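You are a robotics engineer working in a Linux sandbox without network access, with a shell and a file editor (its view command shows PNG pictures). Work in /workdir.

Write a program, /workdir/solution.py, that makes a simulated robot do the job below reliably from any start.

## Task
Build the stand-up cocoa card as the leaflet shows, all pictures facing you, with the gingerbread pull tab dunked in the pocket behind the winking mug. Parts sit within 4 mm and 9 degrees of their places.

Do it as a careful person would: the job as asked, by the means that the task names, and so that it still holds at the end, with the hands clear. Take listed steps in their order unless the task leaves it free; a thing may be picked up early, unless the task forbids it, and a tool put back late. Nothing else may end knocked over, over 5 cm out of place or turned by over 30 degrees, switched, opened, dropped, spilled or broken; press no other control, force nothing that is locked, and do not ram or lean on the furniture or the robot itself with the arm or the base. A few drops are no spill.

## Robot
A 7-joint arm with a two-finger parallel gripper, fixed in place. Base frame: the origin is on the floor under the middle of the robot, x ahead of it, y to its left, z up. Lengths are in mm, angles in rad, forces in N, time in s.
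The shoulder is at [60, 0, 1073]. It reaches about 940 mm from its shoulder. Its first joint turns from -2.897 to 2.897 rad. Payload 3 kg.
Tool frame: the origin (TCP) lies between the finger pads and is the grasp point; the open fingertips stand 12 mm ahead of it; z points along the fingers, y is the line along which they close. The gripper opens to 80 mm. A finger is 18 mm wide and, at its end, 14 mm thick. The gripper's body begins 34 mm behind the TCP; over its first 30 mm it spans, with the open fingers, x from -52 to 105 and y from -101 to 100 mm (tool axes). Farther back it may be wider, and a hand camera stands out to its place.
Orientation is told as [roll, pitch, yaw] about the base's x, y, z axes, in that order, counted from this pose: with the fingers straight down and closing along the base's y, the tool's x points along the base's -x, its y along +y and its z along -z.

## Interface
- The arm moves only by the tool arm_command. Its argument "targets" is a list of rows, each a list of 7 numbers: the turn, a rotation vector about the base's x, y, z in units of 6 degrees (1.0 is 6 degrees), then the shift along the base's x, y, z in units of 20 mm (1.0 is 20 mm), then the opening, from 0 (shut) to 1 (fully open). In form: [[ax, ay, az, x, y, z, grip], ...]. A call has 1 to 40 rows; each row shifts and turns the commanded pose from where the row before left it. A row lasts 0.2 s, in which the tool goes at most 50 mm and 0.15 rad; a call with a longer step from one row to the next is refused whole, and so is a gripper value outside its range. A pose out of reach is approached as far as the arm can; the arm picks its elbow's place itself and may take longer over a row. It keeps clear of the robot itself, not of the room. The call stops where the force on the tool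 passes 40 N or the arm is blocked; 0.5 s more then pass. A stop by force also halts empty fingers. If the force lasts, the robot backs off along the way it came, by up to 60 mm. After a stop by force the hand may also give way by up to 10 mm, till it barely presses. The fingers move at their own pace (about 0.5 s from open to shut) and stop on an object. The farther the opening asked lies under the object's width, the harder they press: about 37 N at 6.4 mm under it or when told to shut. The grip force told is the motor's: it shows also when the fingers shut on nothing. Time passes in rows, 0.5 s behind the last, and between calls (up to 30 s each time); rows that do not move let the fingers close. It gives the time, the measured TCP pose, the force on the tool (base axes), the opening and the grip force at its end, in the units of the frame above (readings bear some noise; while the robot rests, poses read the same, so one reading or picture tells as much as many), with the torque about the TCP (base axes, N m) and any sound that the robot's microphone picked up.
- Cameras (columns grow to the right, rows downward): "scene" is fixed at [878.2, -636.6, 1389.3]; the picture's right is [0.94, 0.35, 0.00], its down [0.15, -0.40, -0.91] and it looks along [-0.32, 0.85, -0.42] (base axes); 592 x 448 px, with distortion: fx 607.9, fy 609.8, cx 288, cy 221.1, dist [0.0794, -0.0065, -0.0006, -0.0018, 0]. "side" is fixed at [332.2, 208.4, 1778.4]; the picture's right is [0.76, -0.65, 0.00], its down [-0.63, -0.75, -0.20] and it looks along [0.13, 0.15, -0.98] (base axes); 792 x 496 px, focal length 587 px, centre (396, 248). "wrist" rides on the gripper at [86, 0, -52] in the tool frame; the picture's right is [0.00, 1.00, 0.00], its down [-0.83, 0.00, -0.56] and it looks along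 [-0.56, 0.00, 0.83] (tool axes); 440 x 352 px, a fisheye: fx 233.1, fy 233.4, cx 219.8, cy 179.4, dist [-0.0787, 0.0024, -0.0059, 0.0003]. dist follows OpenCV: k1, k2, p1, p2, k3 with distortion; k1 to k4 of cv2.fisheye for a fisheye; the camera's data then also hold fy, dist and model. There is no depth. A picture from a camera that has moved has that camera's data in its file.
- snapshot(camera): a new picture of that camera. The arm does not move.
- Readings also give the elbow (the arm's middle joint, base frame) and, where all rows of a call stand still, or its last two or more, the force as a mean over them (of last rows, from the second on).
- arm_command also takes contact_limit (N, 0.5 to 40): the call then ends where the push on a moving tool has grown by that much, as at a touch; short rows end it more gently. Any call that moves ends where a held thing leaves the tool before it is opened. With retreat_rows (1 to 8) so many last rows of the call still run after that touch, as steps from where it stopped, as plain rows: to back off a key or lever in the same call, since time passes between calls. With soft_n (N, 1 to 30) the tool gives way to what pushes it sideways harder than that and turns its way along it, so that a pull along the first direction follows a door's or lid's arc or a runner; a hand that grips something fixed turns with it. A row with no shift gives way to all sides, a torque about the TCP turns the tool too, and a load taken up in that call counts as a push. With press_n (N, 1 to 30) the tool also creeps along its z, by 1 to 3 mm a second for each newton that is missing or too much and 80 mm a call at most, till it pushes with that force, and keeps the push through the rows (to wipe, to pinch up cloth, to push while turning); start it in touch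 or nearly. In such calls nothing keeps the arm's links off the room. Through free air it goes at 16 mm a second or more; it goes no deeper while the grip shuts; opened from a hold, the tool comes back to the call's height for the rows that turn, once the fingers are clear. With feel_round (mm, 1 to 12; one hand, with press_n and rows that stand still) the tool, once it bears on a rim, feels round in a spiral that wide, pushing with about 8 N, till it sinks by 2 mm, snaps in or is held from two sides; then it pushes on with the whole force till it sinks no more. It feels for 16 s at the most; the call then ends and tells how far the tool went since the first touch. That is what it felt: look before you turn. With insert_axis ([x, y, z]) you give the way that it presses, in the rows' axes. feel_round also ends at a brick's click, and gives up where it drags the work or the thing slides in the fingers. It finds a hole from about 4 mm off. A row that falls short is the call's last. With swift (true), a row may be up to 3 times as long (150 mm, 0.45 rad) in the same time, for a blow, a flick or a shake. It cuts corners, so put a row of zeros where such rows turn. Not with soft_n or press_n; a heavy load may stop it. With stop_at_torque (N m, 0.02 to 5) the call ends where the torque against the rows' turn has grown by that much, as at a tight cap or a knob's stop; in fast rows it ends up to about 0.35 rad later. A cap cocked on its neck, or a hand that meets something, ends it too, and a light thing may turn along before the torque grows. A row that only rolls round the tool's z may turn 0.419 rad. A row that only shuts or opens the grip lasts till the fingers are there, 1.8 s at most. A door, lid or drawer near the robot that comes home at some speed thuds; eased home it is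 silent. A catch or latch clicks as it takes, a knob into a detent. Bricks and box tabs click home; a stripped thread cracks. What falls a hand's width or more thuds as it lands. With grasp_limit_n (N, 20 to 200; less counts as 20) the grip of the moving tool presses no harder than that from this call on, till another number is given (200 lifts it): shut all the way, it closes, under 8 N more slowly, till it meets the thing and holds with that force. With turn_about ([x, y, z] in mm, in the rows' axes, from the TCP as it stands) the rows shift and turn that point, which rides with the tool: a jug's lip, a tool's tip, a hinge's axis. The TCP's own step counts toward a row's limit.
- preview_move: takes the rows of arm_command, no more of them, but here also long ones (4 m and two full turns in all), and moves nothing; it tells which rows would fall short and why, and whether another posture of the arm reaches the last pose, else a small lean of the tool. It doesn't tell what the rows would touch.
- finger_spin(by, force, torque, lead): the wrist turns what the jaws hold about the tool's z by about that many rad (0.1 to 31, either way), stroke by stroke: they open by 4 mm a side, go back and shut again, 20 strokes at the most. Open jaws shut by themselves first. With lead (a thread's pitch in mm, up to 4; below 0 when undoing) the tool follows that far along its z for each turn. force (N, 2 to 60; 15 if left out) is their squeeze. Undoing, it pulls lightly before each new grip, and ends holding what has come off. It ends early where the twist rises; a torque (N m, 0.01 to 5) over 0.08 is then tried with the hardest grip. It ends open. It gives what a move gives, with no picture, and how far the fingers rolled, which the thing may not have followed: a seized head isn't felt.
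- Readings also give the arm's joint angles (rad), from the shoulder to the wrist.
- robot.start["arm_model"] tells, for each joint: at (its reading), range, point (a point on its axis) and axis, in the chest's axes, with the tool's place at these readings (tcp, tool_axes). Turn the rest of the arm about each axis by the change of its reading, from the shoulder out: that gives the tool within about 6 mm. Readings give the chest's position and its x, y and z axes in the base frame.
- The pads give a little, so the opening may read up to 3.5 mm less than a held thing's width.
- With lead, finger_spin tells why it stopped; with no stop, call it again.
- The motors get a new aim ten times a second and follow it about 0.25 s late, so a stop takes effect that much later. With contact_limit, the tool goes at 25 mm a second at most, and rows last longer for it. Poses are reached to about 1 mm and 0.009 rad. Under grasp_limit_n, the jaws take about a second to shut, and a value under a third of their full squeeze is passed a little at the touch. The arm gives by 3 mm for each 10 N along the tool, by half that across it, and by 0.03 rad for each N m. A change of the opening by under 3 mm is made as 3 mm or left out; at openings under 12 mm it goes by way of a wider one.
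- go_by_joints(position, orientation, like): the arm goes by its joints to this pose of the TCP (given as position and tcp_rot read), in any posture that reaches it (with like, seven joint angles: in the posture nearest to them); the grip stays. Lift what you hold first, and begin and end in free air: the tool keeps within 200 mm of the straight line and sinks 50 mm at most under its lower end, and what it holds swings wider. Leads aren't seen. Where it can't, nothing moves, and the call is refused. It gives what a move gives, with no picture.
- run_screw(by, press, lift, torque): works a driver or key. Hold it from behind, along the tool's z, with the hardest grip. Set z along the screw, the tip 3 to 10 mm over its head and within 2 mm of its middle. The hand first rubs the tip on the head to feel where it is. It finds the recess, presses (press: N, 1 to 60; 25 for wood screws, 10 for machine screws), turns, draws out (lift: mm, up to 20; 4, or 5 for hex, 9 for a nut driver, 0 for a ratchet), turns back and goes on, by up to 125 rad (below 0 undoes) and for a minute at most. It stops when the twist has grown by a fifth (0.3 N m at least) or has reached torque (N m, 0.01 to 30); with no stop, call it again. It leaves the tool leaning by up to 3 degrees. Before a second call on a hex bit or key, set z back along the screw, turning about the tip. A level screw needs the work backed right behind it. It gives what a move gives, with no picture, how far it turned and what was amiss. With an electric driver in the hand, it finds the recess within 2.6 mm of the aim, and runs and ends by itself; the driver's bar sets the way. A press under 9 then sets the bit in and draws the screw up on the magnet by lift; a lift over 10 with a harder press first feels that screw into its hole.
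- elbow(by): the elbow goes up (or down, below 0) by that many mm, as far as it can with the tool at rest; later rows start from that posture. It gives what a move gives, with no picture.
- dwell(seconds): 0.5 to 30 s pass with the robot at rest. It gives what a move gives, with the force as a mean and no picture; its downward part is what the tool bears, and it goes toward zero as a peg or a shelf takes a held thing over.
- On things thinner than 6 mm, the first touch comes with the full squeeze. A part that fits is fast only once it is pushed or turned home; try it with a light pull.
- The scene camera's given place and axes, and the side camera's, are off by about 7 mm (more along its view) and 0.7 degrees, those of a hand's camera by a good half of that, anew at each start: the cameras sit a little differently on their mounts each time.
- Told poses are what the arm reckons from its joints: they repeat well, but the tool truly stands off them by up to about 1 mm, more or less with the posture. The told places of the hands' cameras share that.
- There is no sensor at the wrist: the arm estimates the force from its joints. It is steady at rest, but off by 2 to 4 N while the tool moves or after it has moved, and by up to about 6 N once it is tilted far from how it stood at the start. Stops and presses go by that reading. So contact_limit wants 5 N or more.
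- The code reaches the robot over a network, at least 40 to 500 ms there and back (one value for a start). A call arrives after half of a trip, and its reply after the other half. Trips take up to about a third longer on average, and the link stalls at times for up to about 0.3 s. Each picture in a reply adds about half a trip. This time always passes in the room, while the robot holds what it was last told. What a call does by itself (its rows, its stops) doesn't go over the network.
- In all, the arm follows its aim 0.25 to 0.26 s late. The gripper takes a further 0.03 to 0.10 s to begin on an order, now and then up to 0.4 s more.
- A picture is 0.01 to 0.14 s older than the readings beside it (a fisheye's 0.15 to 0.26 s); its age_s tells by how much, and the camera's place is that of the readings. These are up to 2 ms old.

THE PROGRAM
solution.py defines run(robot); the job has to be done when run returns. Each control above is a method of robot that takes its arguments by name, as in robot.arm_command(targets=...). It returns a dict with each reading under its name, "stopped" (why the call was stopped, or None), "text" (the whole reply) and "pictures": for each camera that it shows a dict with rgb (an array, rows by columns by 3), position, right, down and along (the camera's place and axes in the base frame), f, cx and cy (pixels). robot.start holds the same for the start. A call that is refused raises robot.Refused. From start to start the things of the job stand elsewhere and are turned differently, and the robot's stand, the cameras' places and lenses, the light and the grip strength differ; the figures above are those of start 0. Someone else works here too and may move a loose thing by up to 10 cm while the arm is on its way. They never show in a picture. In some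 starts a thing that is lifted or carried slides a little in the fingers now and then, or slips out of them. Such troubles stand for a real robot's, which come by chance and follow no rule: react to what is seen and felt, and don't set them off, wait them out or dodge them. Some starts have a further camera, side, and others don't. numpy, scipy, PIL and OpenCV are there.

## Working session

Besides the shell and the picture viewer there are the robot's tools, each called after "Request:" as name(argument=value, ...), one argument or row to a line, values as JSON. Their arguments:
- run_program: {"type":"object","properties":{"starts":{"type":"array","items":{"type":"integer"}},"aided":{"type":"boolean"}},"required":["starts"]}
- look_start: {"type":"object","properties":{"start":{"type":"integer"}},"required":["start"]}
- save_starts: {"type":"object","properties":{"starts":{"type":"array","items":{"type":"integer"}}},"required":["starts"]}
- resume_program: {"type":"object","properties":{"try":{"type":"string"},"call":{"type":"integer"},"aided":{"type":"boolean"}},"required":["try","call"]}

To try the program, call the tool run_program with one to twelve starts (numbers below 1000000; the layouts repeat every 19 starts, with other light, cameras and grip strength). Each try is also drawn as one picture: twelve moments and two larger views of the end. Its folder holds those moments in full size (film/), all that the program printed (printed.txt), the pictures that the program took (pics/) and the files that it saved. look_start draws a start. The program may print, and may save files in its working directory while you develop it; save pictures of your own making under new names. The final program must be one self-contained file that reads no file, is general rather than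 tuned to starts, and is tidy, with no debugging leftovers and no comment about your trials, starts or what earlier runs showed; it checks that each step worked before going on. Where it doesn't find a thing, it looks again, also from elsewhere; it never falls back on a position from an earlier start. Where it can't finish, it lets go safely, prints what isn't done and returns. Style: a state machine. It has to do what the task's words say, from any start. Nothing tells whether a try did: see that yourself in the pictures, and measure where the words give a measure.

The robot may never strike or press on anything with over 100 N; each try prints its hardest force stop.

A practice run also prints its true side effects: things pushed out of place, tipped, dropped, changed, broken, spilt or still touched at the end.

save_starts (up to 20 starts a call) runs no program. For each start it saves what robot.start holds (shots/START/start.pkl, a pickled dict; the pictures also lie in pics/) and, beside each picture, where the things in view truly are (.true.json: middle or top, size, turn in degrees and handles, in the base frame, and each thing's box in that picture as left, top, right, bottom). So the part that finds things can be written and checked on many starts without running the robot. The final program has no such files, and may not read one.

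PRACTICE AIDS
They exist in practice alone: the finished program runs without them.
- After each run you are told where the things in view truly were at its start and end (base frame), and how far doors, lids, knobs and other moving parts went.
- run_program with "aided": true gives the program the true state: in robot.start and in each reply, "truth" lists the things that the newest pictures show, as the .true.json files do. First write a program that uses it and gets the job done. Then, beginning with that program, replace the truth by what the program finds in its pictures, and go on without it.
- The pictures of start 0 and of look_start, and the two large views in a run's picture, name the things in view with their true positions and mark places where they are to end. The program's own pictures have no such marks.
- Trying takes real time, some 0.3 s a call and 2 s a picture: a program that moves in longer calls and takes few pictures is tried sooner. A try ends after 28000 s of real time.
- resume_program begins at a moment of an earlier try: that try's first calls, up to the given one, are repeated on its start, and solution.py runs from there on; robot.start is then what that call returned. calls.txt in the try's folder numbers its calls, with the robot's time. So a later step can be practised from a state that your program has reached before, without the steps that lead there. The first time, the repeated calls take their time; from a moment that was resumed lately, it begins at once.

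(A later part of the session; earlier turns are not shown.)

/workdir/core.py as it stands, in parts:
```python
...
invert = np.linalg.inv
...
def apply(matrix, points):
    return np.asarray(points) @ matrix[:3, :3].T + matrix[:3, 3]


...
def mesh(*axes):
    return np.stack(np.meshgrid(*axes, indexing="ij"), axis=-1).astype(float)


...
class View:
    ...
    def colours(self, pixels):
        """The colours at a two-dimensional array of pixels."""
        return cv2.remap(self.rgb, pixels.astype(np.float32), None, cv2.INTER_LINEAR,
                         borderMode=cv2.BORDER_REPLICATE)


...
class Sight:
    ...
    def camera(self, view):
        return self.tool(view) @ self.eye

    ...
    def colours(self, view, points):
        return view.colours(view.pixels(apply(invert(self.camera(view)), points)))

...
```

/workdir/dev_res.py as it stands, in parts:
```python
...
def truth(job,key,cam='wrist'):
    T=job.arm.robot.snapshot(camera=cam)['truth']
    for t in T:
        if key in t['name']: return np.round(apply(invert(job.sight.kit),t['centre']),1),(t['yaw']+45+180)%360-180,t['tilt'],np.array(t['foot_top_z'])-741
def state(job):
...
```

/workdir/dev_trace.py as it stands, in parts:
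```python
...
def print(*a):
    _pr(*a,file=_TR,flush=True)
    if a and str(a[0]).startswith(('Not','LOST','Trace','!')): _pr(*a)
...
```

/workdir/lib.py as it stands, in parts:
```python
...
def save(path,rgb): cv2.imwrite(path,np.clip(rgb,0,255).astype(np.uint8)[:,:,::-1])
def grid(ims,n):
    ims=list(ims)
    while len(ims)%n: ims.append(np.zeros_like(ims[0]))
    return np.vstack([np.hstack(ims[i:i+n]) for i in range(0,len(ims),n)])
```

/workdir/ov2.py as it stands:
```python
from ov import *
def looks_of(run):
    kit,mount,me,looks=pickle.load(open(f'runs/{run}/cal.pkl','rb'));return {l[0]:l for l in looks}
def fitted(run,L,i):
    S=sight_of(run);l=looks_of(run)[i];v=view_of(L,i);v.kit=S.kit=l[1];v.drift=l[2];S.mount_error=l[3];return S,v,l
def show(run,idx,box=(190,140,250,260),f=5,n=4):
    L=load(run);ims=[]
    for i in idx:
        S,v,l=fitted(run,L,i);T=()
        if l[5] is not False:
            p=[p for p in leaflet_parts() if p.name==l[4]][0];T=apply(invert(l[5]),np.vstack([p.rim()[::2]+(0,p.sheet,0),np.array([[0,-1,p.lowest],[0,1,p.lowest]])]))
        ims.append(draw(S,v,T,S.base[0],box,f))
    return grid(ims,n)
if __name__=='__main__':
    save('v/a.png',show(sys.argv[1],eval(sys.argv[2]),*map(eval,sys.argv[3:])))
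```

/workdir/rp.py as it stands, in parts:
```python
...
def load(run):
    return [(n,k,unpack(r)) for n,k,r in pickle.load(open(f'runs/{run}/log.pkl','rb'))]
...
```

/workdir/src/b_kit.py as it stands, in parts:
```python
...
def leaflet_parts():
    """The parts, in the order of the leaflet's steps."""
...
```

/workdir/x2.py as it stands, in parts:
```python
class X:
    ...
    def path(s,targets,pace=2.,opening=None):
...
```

Request:
run_program(
  starts=[0,2,6,8,10,13],
  aided=true,
)

```text
start 0: the program ran to its end; ended at 708 s after 400 calls; force stops 0; side effects: none; picture: runs/026_start0/film.png
truly, at the start (base frame, mm): gingerbread man cutout middle [622.0, 170.0, 764.0], turned -45.0 degrees; tree biscuit cutout middle [595.0, 289.0, 767.0], turned -45.0 degrees; gingerbread girl cutout middle [548.0, 244.0, 766.0], turned -45.0 degrees; candy cane cutout middle [702.0, 182.0, 773.0], turned -45.0 degrees; snowflake cup cutout middle [275.0, 517.0, 770.0], turned -45.0 degrees; marshmallow cup cutout middle [183.0, 609.0, 770.0], turned -45.0 degrees; candy cane cutout middle [583.0, 209.0, 773.0], turned -45.0 degrees; cream topped mug cutout middle [340.0, 565.0, 777.0], turned -45.0 degrees; dotted mug cutout middle [234.0, 671.0, 773.0], turned -45.0 degrees; winking mug cutout middle [292.0, 619.0, 773.0], turned -45.0 degrees; speech bubble cutout middle [668.0, 216.0, 784.0], turned -45.0 degrees; gingerbread pull tab middle [629.0, 252.0, 784.0], turned -45.0 degrees; snowflake backdrop middle [362.0, 687.0, 795.0], turned -45.0 degrees; folded greeting banner middle [704.0, 308.0, 773.0], turned -45.0 degrees
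truly, at the end (base frame, mm): gingerbread man cutout middle [447.0, 505.0, 765.0], turned -45.0 degrees; tree biscuit cutout middle [497.0, 457.0, 768.0], turned -45.0 degrees; gingerbread girl cutout middle [529.0, 390.0, 751.0], turned -45.0 degrees; candy cane cutout middle [631.0, 214.0, 750.0], turned -46.0 degrees; snowflake cup cutout middle [483.0, 507.0, 785.0], turned -45.0 degrees; marshmallow cup cutout middle [530.0, 460.0, 785.0], turned -45.0 degrees; candy cane cutout middle [585.0, 405.0, 788.0], turned -45.0 degrees; cream topped mug cutout middle [477.0, 552.0, 806.0], turned -45.0 degrees; dotted mug cutout middle [475.0, 458.0, 765.0], turned -47.0 degrees; winking mug cutout middle [576.0, 458.0, 802.0], turned -45.0 degrees; speech bubble cutout middle [570.0, 274.0, 753.0], turned -45.0 degrees; gingerbread pull tab middle [580.0, 458.0, 829.0], turned -45.0 degrees; snowflake backdrop middle [555.0, 511.0, 824.0], turned -45.0 degrees; folded greeting banner middle [518.0, 549.0, 867.0], turned -45.0 degrees; green project board middle [495.0, 453.0, 755.0], turned -45.0 degrees; stepped card base middle [525.0, 481.0, 762.0], turned -45.0 degrees
! #105 gingerbread girl CARRY -> SEARCH [ 68. -39.  82.]
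! #115 gingerbread girl SEARCH -> GIVE_UP [-30.   5.  98.]
! #173 left candy cane CARRY -> SEARCH [ 237. -115.   93.]
! #186 left candy cane SEARCH -> GIVE_UP [139. -71.  98.]
! #250 dotted mug CARRY -> SEARCH [-13. -18. 144.]
! #262 dotted mug SEARCH -> GIVE_UP [-111.   27.  108.]
! #324 speech bubble CARRY -> SEARCH [ 161. -115.  107.]
! #336 speech bubble SEARCH -> GIVE_UP [ 63. -70. 113.]
Not done: the gingerbread girl (lost).
Not done: the left candy cane (lost).
Not done: the dotted mug (lost).
Not done: the speech bubble (lost).

start 2: the program ran to its end; ended at 758 s after 448 calls; force stops 8, the hardest at 69 N; side effects: sc sky is still touched; picture: runs/026_start2/film.png
truly, at the start (base frame, mm): gingerbread man cutout middle [728.0, 134.0, 764.0], turned -45.0 degrees; tree biscuit cutout middle [701.0, 254.0, 767.0], turned -45.0 degrees; gingerbread girl cutout middle [654.0, 209.0, 766.0], turned -45.0 degrees; candy cane cutout middle [808.0, 147.0, 773.0], turned -45.0 degrees; snowflake cup cutout middle [382.0, 481.0, 770.0], turned -45.0 degrees; marshmallow cup cutout middle [289.0, 573.0, 770.0], turned -45.0 degrees; candy cane cutout middle [689.0, 174.0, 773.0], turned -45.0 degrees; cream topped mug cutout middle [447.0, 529.0, 777.0], turned -45.0 degrees; dotted mug cutout middle [340.0, 636.0, 773.0], turned -45.0 degrees; winking mug cutout middle [398.0, 584.0, 773.0], turned -45.0 degrees; speech bubble cutout middle [774.0, 180.0, 784.0], turned -45.0 degrees; gingerbread pull tab middle [735.0, 216.0, 784.0], turned -45.0 degrees; snowflake backdrop middle [468.0, 652.0, 795.0], turned -45.0 degrees; folded greeting banner middle [810.0, 272.0, 773.0], turned -45.0 degrees
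truly, at the end (base frame, mm): gingerbread man cutout middle [536.0, 345.0, 742.0], turned -72.0 degrees; tree biscuit cutout middle [600.0, 419.0, 768.0], turned -45.0 degrees; gingerbread girl cutout middle [650.0, 369.0, 767.0], turned -45.0 degrees; candy cane cutout middle [528.0, 528.0, 764.0], turned 147.0 degrees; snowflake cup cutout middle [436.0, 433.0, 742.0], turned 101.0 degrees; marshmallow cup cutout middle [635.0, 422.0, 785.0], turned -45.0 degrees; candy cane cutout middle [640.0, 319.0, 746.0], turned -45.0 degrees; cream topped mug cutout middle [582.0, 514.0, 806.0], turned -45.0 degrees; dotted mug cutout middle [629.0, 466.0, 802.0], turned -45.0 degrees; winking mug cutout middle [527.0, 426.0, 745.0], turned -45.0 degrees; speech bubble cutout middle [709.0, 386.0, 813.0], turned -45.0 degrees; gingerbread pull tab middle [734.0, 215.0, 784.0], turned -45.0 degrees; snowflake backdrop middle [489.0, 379.0, 939.0], turned -51.0 degrees; folded greeting banner middle [809.0, 272.0, 773.0], turned -45.0 degrees; green project board middle [601.0, 417.0, 755.0], turned -45.0 degrees; stepped card base middle [629.0, 444.0, 762.0], turned -45.0 degrees
truly, parts that move: red box lid flap turns from 90 (shut) to 0 (open) degrees: 0 at the start, 0 to 0 on the way, 0 at the end; red box right lid wing turns from 90 (shut) to 0 (open) degrees: 0 at the start, 0 to 0 on the way, 0 at the end
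! #53 gingerbread man CARRY -> SEARCH [ -71. -114.   87.]
! #63 gingerbread man SEARCH -> GIVE_UP [-175.  -73.   94.]
! #130 snowflake cup CARRY -> SEARCH [-108. -115.   78.]
! #142 snowflake cup SEARCH -> GIVE_UP [-210.  -75.   93.]
! #208 right candy cane CARRY -> SEARCH [ 99. -46.  97.]
! #220 right candy cane SEARCH -> GIVE_UP [-4. -5. 94.]
! #290 winking mug CARRY -> SEARCH [  -7. -115.   86.]
! #301 winking mug SEARCH -> GIVE_UP [-111.  -74.   99.]
! #301 pull tab CHOOSE -> GIVE_UP [-111.  -74.   99.]
! #337 backdrop CARRY -> SEARCH [-66.  40. 159.]
! stopped #339 stopped in row 3: the force on the tool passed its limit at 58 N (the readings are from af
! #339 backdrop SEARCH -> LOCATE [-168.   -0.  131.]
! stopped #355 stopped in row 3: the force on the tool passed its limit at 48 N (the readings are from af
! #355 backdrop SURVEY -> LOCATE [-321. -160.  149.]
! stopped #368 stopped in row 4: the force on the tool passed its limit at 40 N (the readings are from af
! #368 backdrop SURVEY -> LOCATE [-262.  -46.  151.]
! stopped #381 stopped in row 4: the force on the tool passed its limit at 40 N (the readings are from af
! #381 backdrop SURVEY -> LOCATE [-261.  -45.  151.]
! stopped #397 stopped in row 3: the force on the tool passed its limit at 69 N (the readings are from af
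! #397 backdrop SURVEY -> LOCATE [-322. -164.  142.]
! stopped #413 stopped in row 3: the force on the tool passed its limit at 40 N (the readings are from af
! #413 backdrop SURVEY -> LOCATE [-322. -164.  144.]
! stopped #429 stopped in row 3: the force on the tool passed its limit at 56 N (the readings are from af
! #429 backdrop SURVEY -> LOCATE [-322. -163.  144.]
! stopped #445 stopped in row 3: the force on the tool passed its limit at 48 N (the readings are from af
! #445 backdrop SURVEY -> LOCATE [-323. -163.  142.]
Not done: the gingerbread man (lost).
Not done: the snowflake cup (lost).
Not done: the right candy cane (lost).
Not done: the winking mug (lost).
Not done: the pull tab (the winking mug is missing).
Not done: the backdrop (finding the kit didn't work in 8 tries).
Not done: the banner (finding the kit didn't work in 8 tries).

start 6: the program ran to its end; ended at 640 s after 404 calls; force stops 0; side effects: none; picture: runs/026_start6/film.png
truly, at the start (base frame, mm): gingerbread man cutout middle [658.0, 134.0, 764.0], turned -45.0 degrees; tree biscuit cutout middle [630.0, 254.0, 767.0], turned -45.0 degrees; gingerbread girl cutout middle [583.0, 209.0, 766.0], turned -45.0 degrees; candy cane cutout middle [737.0, 147.0, 773.0], turned -45.0 degrees; snowflake cup cutout middle [311.0, 481.0, 770.0], turned -45.0 degrees; marshmallow cup cutout middle [219.0, 573.0, 770.0], turned -45.0 degrees; candy cane cutout middle [618.0, 174.0, 773.0], turned -45.0 degrees; cream topped mug cutout middle [376.0, 529.0, 777.0], turned -45.0 degrees; dotted mug cutout middle [270.0, 636.0, 773.0], turned -45.0 degrees; winking mug cutout middle [327.0, 584.0, 773.0], turned -45.0 degrees; speech bubble cutout middle [704.0, 180.0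, 784.0], turned -45.0 degrees; gingerbread pull tab middle [665.0, 216.0, 784.0], turned -45.0 degrees; snowflake backdrop middle [397.0, 652.0, 795.0], turned -45.0 degrees; folded greeting banner middle [739.0, 272.0, 773.0], turned -45.0 degrees; green project board middle [530.0, 417.0, 755.0], turned -45.0 degrees; stepped card base middle [559.0, 445.0, 762.0], turned -45.0 degrees
truly, at the end (base frame, mm): gingerbread man cutout middle [482.0, 470.0, 765.0], turned -45.0 degrees; tree biscuit cutout middle [557.0, 288.0, 754.0], turned 136.0 degrees; gingerbread girl cutout middle [580.0, 371.0, 767.0], turned -45.0 degrees; candy cane cutout middle [481.0, 509.0, 788.0], turned -45.0 degrees; snowflake cup cutout middle [517.0, 473.0, 785.0], turned -45.0 degrees; marshmallow cup cutout middle [535.0, 398.0, 756.0], turned -45.0 degrees; candy cane cutout middle [622.0, 371.0, 788.0], turned -45.0 degrees; cream topped mug cutout middle [443.0, 466.0, 751.0], turned -49.0 degrees; dotted mug cutout middle [560.0, 469.0, 802.0], turned -45.0 degrees; winking mug cutout middle [611.0, 423.0, 802.0], turned -45.0 degrees; speech bubble cutout middle [638.0, 389.0, 813.0], turned -45.0 degrees; gingerbread pull tab middle [557.0, 373.0, 758.0], turned -40.0 degrees; snowflake backdrop middle [587.0, 473.0, 824.0], turned -45.0 degrees; folded greeting banner middle [719.0, 250.0, 744.0], turned -45.0 degrees; green project board middle [530.0, 417.0, 755.0], turned -45.0 degrees; stepped card base middle [559.0, 446.0, 762.0], turned -45.0 degrees
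! #81 tree biscuit CARRY -> SEARCH [  91. -113.   72.]
! #91 tree biscuit SEARCH -> GIVE_UP [ -9. -69.  94.]
! #150 marshmallow cup CARRY -> SEARCH [ 18. -10.  94.]
! #164 marshmallow cup SEARCH -> GIVE_UP [-83.  35. 105.]
! #228 cream topped mug CARRY -> SEARCH [-79. -16. 159.]
! #240 cream topped mug SEARCH -> GIVE_UP [-178.   28.  134.]
! #309 pull tab CARRY -> SEARCH [ 56. -14. 184.]
! #322 pull tab SEARCH -> GIVE_UP [-45.  32. 110.]
! #390 banner CARRY -> SEARCH [250. -85.  78.]
! #401 banner SEARCH -> GIVE_UP [150. -39. 130.]
Not done: the tree biscuit (lost).
Not done: the marshmallow cup (lost).
Not done: the cream topped mug (lost).
Not done: the pull tab (lost).
Not done: the banner (lost).

start 8: the program ran to its end; ended at 620 s after 367 calls; force stops 0; side effects: none; picture: runs/026_start8/film.png
truly, at the start (base frame, mm): gingerbread man cutout middle [658.0, 64.0, 764.0], turned -45.0 degrees; tree biscuit cutout middle [630.0, 183.0, 767.0], turned -45.0 degrees; gingerbread girl cutout middle [583.0, 138.0, 766.0], turned -45.0 degrees; candy cane cutout middle [737.0, 76.0, 773.0], turned -45.0 degrees; snowflake cup cutout middle [311.0, 410.0, 770.0], turned -45.0 degrees; marshmallow cup cutout middle [219.0, 503.0, 770.0], turned -45.0 degrees; candy cane cutout middle [618.0, 103.0, 773.0], turned -45.0 degrees; cream topped mug cutout middle [376.0, 459.0, 777.0], turned -45.0 degrees; dotted mug cutout middle [270.0, 565.0, 773.0], turned -45.0 degrees; winking mug cutout middle [327.0, 513.0, 773.0], turned -45.0 degrees; speech bubble cutout middle [704.0, 110.0, 784.0], turned -45.0 degrees; gingerbread pull tab middle [665.0, 146.0, 784.0], turned -45.0 degrees; snowflake backdrop middle [397.0, 581.0, 795.0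], turned -45.0 degrees; folded greeting banner middle [739.0, 202.0, 773.0], turned -45.0 degrees; green project board middle [530.0, 346.0, 755.0], turned -45.0 degrees; stepped card base middle [559.0, 375.0, 762.0], turned -45.0 degrees
truly, at the end (base frame, mm): gingerbread man cutout middle [578.0, 196.0, 751.0], turned -46.0 degrees; tree biscuit cutout middle [529.0, 348.0, 768.0], turned -45.0 degrees; gingerbread girl cutout middle [579.0, 298.0, 767.0], turned -45.0 degrees; candy cane cutout middle [480.0, 436.0, 788.0], turned -45.0 degrees; snowflake cup cutout middle [533.0, 284.0, 742.0], turned -139.0 degrees; marshmallow cup cutout middle [564.0, 352.0, 785.0], turned -45.0 degrees; candy cane cutout middle [654.0, 139.0, 766.0], turned -44.0 degrees; cream topped mug cutout middle [510.0, 444.0, 806.0], turned -46.0 degrees; dotted mug cutout middle [558.0, 396.0, 802.0], turned -45.0 degrees; winking mug cutout middle [397.0, 414.0, 749.0], turned -42.0 degrees; speech bubble cutout middle [638.0, 316.0, 813.0], turned -45.0 degrees; gingerbread pull tab middle [668.0, 149.0, 784.0], turned -45.0 degrees; snowflake backdrop middle [572.0, 496.0, 746.0], turned -39.0 degrees; folded greeting banner middle [739.0, 201.0, 773.0], turned -45.0 degrees; stepped card base middle [558.0, 373.0, 762.0], turned -45.0 degrees; green project board middle [530.0, 346.0, 755.0], turned -45.0 degrees
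! #54 gingerbread man CARRY -> SEARCH [  92. -115.   88.]
! #64 gingerbread man SEARCH -> GIVE_UP [ -4. -67.  98.]
! #133 snowflake cup CARRY -> SEARCH [ -46. -115.   78.]
! #143 snowflake cup SEARCH -> GIVE_UP [-142.  -68.   99.]
! #201 right candy cane CARRY -> SEARCH [ 168. -113.   84.]
! #211 right candy cane SEARCH -> GIVE_UP [ 71. -65.  98.]
! #273 winking mug CARRY -> SEARCH [-120. -114.   87.]
! #283 winking mug SEARCH -> GIVE_UP [-218.  -68.   98.]
! #283 pull tab CHOOSE -> GIVE_UP [-218.  -68.   98.]
! #322 backdrop CARRY -> SEARCH [ -1.  42. 158.]
! look astray 334 [np.float64(0.34290540540540543)]
! #334 backdrop SEARCH -> LOCATE [-97.  89.  99.]
Traceback (most recent call last):
  File "solution.py", line 1420, in run
    try: _run(r)
         ~~~~^^^
  File "solution.py", line 1331, in run
    Job(robot).run()
    ~~~~~~~~~~~~~~^^
  File "solution.py", line 1321, in run
    state = self.step(state)
  File "solution.py", line 1383, in st
    r=step(self,s);g=self.grip
  File "solution.py", line 1305, in step
    return getattr(self, state.name.lower())()
           ~~~~~~~~~~~~~~~~~~~~~~~~~~~~~~~~~^^
  File "solution.py", line 1153, in survey
    find_parts(self.sight, rows, [part for part in parts if part in self.waiting])
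    ~~~~~~~~~~^^^^^^^^^^^^^^^^^^^^^^^^^^^^^^^^^^^^^^^^^^^^^^^^^^^^^^^^^^^^^^^^^^^^
  File "solution.py", line 611, in find_parts
    plane = pose((0, v + parts[0].sheet, z))
                         ~~~~~^^^
IndexError: list index out of range

start 10: the program ran to its end; ended at 616 s after 398 calls; force stops 0; side effects: none; picture: runs/026_start10/film.png
truly, at the start (base frame, mm): gingerbread man cutout middle [622.0, 99.0, 764.0], turned -45.0 degrees; tree biscuit cutout middle [595.0, 218.0, 767.0], turned -45.0 degrees; gingerbread girl cutout middle [548.0, 173.0, 766.0], turned -45.0 degrees; candy cane cutout middle [702.0, 111.0, 773.0], turned -45.0 degrees; snowflake cup cutout middle [275.0, 446.0, 770.0], turned -45.0 degrees; marshmallow cup cutout middle [183.0, 538.0, 770.0], turned -45.0 degrees; candy cane cutout middle [583.0, 138.0, 773.0], turned -45.0 degrees; cream topped mug cutout middle [340.0, 494.0, 777.0], turned -45.0 degrees; dotted mug cutout middle [234.0, 600.0, 773.0], turned -45.0 degrees; winking mug cutout middle [292.0, 549.0, 773.0], turned -45.0 degrees; speech bubble cutout middle [668.0, 145.0, 784.0], turned -45.0 degrees; gingerbread pull tab middle [629.0, 181.0, 784.0], turned -45.0 degrees; snowflake backdrop middle [362.0, 617.0, 795.0], turned -45.0 degrees; folded greeting banner middle [704.0, 237.0, 773.0], turned -45.0 degrees
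truly, at the end (base frame, mm): gingerbread man cutout middle [445.0, 432.0, 765.0], turned -46.0 degrees; tree biscuit cutout middle [471.0, 362.0, 750.0], turned -45.0 degrees; gingerbread girl cutout middle [544.0, 333.0, 767.0], turned -45.0 degrees; candy cane cutout middle [446.0, 473.0, 788.0], turned -45.0 degrees; snowflake cup cutout middle [480.0, 435.0, 785.0], turned -45.0 degrees; marshmallow cup cutout middle [446.0, 292.0, 742.0], turned -38.0 degrees; candy cane cutout middle [583.0, 332.0, 788.0], turned -45.0 degrees; cream topped mug cutout middle [396.0, 480.0, 750.0], turned 23.0 degrees; dotted mug cutout middle [522.0, 431.0, 802.0], turned -45.0 degrees; winking mug cutout middle [573.0, 386.0, 802.0], turned -45.0 degrees; speech bubble cutout middle [602.0, 350.0, 813.0], turned -45.0 degrees; gingerbread pull tab middle [521.0, 341.0, 759.0], turned -45.0 degrees; snowflake backdrop middle [550.0, 435.0, 824.0], turned -45.0 degrees; folded greeting banner middle [621.0, 161.0, 744.0], turned -45.0 degrees; green project board middle [494.0, 381.0, 755.0], turned -45.0 degrees; stepped card base middle [522.0, 408.0, 762.0], turned -45.0 degrees
! #78 tree biscuit CARRY -> SEARCH [ -3. -40.  82.]
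! #89 tree biscuit SEARCH -> GIVE_UP [-102.    1.  104.]
! #151 marshmallow cup CARRY -> SEARCH [-226. -113.   78.]
! #161 marshmallow cup SEARCH -> GIVE_UP [-323.  -71.   99.]
! #232 cream topped mug CARRY -> SEARCH [-78.  16. 159.]
! #245 cream topped mug SEARCH -> GIVE_UP [-176.   55.  133.]
! #312 pull tab CARRY -> SEARCH [ 54. -14. 184.]
! #324 pull tab SEARCH -> GIVE_UP [-43.  27. 109.]
! #384 banner CARRY -> SEARCH [ 182. -116.   79.]
! #395 banner SEARCH -> GIVE_UP [ 85. -74. 124.]
Not done: the tree biscuit (lost).
Not done: the marshmallow cup (lost).
Not done: the cream topped mug (lost).
Not done: the pull tab (lost).
Not done: the banner (lost).

start 13: the program ran to its end; ended at 590 s after 403 calls; force stops 0; side effects: none; picture: runs/026_start13/film.png
truly, at the start (base frame, mm): gingerbread man cutout middle [693.0, -42.0, 764.0], turned -45.0 degrees; tree biscuit cutout middle [666.0, 77.0, 767.0], turned -45.0 degrees; gingerbread girl cutout middle [619.0, 32.0, 766.0], turned -45.0 degrees; candy cane cutout middle [772.0, -30.0, 773.0], turned -45.0 degrees; snowflake cup cutout middle [346.0, 304.0, 770.0], turned -45.0 degrees; marshmallow cup cutout middle [254.0, 396.0, 770.0], turned -45.0 degrees; candy cane cutout middle [654.0, -3.0, 773.0], turned -45.0 degrees; cream topped mug cutout middle [411.0, 352.0, 777.0], turned -45.0 degrees; dotted mug cutout middle [305.0, 459.0, 773.0], turned -45.0 degrees; winking mug cutout middle [362.0, 407.0, 773.0], turned -45.0 degrees; speech bubble cutout middle [739.0, 4.0, 784.0], turned -45.0 degrees; gingerbread pull tab middle [700.0, 40.0, 784.0], turned -45.0 degrees; snowflake backdrop middle [433.0, 475.0, 795.0], turned -45.0 degrees; folded greeting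 banner middle [774.0, 95.0, 773.0], turned -45.0 degrees; stepped card base middle [594.0, 269.0, 762.0], turned -45.0 degrees; green project board middle [566.0, 240.0, 755.0], turned -45.0 degrees
truly, at the end (base frame, mm): gingerbread man cutout middle [517.0, 291.0, 765.0], turned -45.0 degrees; tree biscuit cutout middle [565.0, 242.0, 768.0], turned -45.0 degrees; gingerbread girl cutout middle [582.0, 160.0, 742.0], turned -45.0 degrees; candy cane cutout middle [423.0, 238.0, 742.0], turned -44.0 degrees; snowflake cup cutout middle [552.0, 293.0, 785.0], turned -45.0 degrees; marshmallow cup cutout middle [599.0, 246.0, 785.0], turned -45.0 degrees; candy cane cutout middle [655.0, 191.0, 788.0], turned -45.0 degrees; cream topped mug cutout middle [546.0, 338.0, 806.0], turned -45.0 degrees; dotted mug cutout middle [324.0, 339.0, 755.0], turned -45.0 degrees; winking mug cutout middle [645.0, 244.0, 802.0], turned -45.0 degrees; speech bubble cutout middle [683.0, -44.0, 756.0], turned -45.0 degrees; gingerbread pull tab middle [649.0, 244.0, 829.0], turned -45.0 degrees; snowflake backdrop middle [624.0, 297.0, 824.0], turned -45.0 degrees; folded greeting banner middle [587.0, 335.0, 867.0], turned -45.0 degrees; green project board middle [566.0, 240.0, 755.0], turned -45.0 degrees; stepped card base middle [594.0, 267.0, 762.0], turned -45.0 degrees
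! #112 gingerbread girl CARRY -> SEARCH [ 69. -64.  82.]
! #122 gingerbread girl SEARCH -> GIVE_UP [-28. -19.  97.]
! #189 left candy cane CARRY -> SEARCH [-98. -46. 113.]
! #201 left candy cane SEARCH -> GIVE_UP [-195.   -0.  133.]
! #259 dotted mug CARRY -> SEARCH [-173. -116.   84.]
! #269 dotted mug SEARCH -> GIVE_UP [-271.  -70.   97.]
! #331 speech bubble CARRY -> SEARCH [ 225. -114.  108.]
! #341 speech bubble SEARCH -> GIVE_UP [127. -65.  97.]
Not done: the gingerbread girl (lost).
Not done: the left candy cane (lost).
Not done: the dotted mug (lost).
Not done: the speech bubble (lost).
```

```bash
cd /workdir && cat > ds.py <<'E'
from ov2 import *
import glob,os
def cases(pattern='026_*'):
    out=[]
    for d in sorted(glob.glob('runs/'+pattern)):
        run=d[5:]
        if not os.path.exists(d+'/rec.pkl'): continue
        L=load(run)
        for r in pickle.load(open(d+'/rec.pkl','rb')):
            vs=[]
            for i in r['idx']: S,v,l=fitted(run,L,i);vs.append(v)
            parts=leaflet_parts()
            for p in parts: p.foot,p.lean,p.face=r['feet'][p.name]
            part=[p for p in parts if p.name==r['name']][0]
            key=part.name.replace('left ','').replace('right ','')
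            T=[(apply(invert(vs[0].kit),t['centre']),(t['yaw']+45+180)%360-180,t['tilt'],np.array(t['foot_top_z'])-741) for t in r['truth'] if key in t['name']]
            T=[t for t in T if t[2]>10 or 'cane' not in key] or T
            t=min(T,key=lambda t:np.linalg.norm((t[0]-r['at'])[:2]))
            out.append(dict(run=run,S=S,views=vs,parts=parts,part=part,at=r['at'],true=t,placed=r['placed']))
    return out
if __name__=='__main__':
    C=cases();pickle.dump(C,open('cases.pkl','wb'));ims=[]
    for k,c in enumerate(C):
        t=c['true'];print(k,c['run'][4:],c['part'].name,np.round(c['at']),'->',np.round(t[0]),*t[1:])
        S=c['S'];v=min(c['views'][:2],key=lambda v:np.linalg.norm((S.camera(v)[:3,3]-t[0])[:2]))
        us,vs=np.arange(-65,65,0.6)+t[0][0],np.arange(-65,65,0.6)[::-1]+t[0][1]
        im=np.clip(S.colours(v,mesh(us,vs,[t[0][2]])[:,:,0].transpose(1,0,2)),0,255).astype(np.uint8).copy()
        cv2.putText(im,str(k),(2,14),0,0.5,(255,0,255),2);ims.append(im)
    save('v/a.png',grid(ims,6))
E
python3 ds.py
```

```text
0 start0 gingerbread girl [ 68. -39.  82.] -> [ 69. -57.  12.] 0.0 58 [ 0. 24.]
1 start0 left candy cane [ 237. -115.   93.] -> [ 267. -113.    9.] -1.0 82 [-7. 25.]
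2 start0 dotted mug [-13. -18. 144.] -> [-16. -52.  24.] -1.0 33 [ 0. 49.]
3 start0 speech bubble [ 161. -115.  107.] -> [ 181. -114.   12.] 0.0 84 [-7. 31.]
4 start10 tree biscuit [ -3. -40.  82.] -> [ -2. -62.  10.] 0.0 66 [ 0. 20.]
5 start10 marshmallow cup [-226. -113.   78.] -> [-284. -112.   26.] 0.0 0 [ 0. 51.]
6 start10 cream topped mug [-78.  16. 159.] -> [-138.  -39.    9.] 68.0 104 [-3. 20.]
7 start10 pull tab [ 54. -14. 184.] -> [ 49. -46.  18.] 1.0 64 [-1. 37.]
8 start10 banner [ 182. -116.   79.] -> [ 247. -105.    3.] 0.0 90 [0. 7.]
9 start13 gingerbread girl [ 69. -64.  82.] -> [ 69. -85.   1.] 0.0 90 [0. 2.]
10 start13 left candy cane [-98. -46. 113.] -> [ -98. -142.    1.] 1.0 90 [0. 2.]
11 start13 dotted mug [-173. -116.   84.] -> [-239. -141.   14.] 0.0 90 [13. 15.]
12 start13 speech bubble [ 225. -114.  108.] -> [ 286. -113.   40.] 0.0 0 [ 0. 80.]
13 start2 gingerbread man [ -71. -114.   87.] -> [  -5. -133.    1.] 0.0 90 [0. 2.]
14 start2 snowflake cup [-108. -115.   78.] -> [-167. -115.   25.] 0.0 0 [ 0. 50.]
15 start2 right candy cane [ 99. -46.  97.] -> [ 97. -80.   5.] 0.0 82 [ 0. 10.]
16 start2 winking mug [  -7. -115.   86.] -> [-58. -86.   4.] 0.0 90 [0. 9.]
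17 start6 tree biscuit [  91. -113.   72.] -> [ 147. -112.   22.] 0.0 0 [ 0. 44.]
18 start6 marshmallow cup [ 18. -10.  94.] -> [ 18. -52.  15.] 0.0 90 [14. 16.]
19 start6 cream topped mug [-79. -16. 159.] -> [-95. -62.  12.] -8.0 72 [-1. 24.]
20 start6 pull tab [ 56. -14. 184.] -> [ 51. -47.  18.] 5.0 64 [-1. 38.]
21 start6 banner [250. -85.  78.] -> [253. -26.   3.] 0.0 90 [0. 7.]
22 start8 gingerbread man [  92. -115.   88.] -> [ 166. -111.   20.] -1.0 0 [ 0. 39.]
23 start8 snowflake cup [ -46. -115.   78.] -> [-108. -116.   25.] 0.0 0 [ 0. 50.]
24 start8 right candy cane [ 168. -113.   84.] -> [235. -98.  25.] 0.0 32 [ 0. 50.]
25 start8 winking mug [-120. -114.   87.] -> [-141.  -85.    8.] 3.0 89 [-2. 18.]
```

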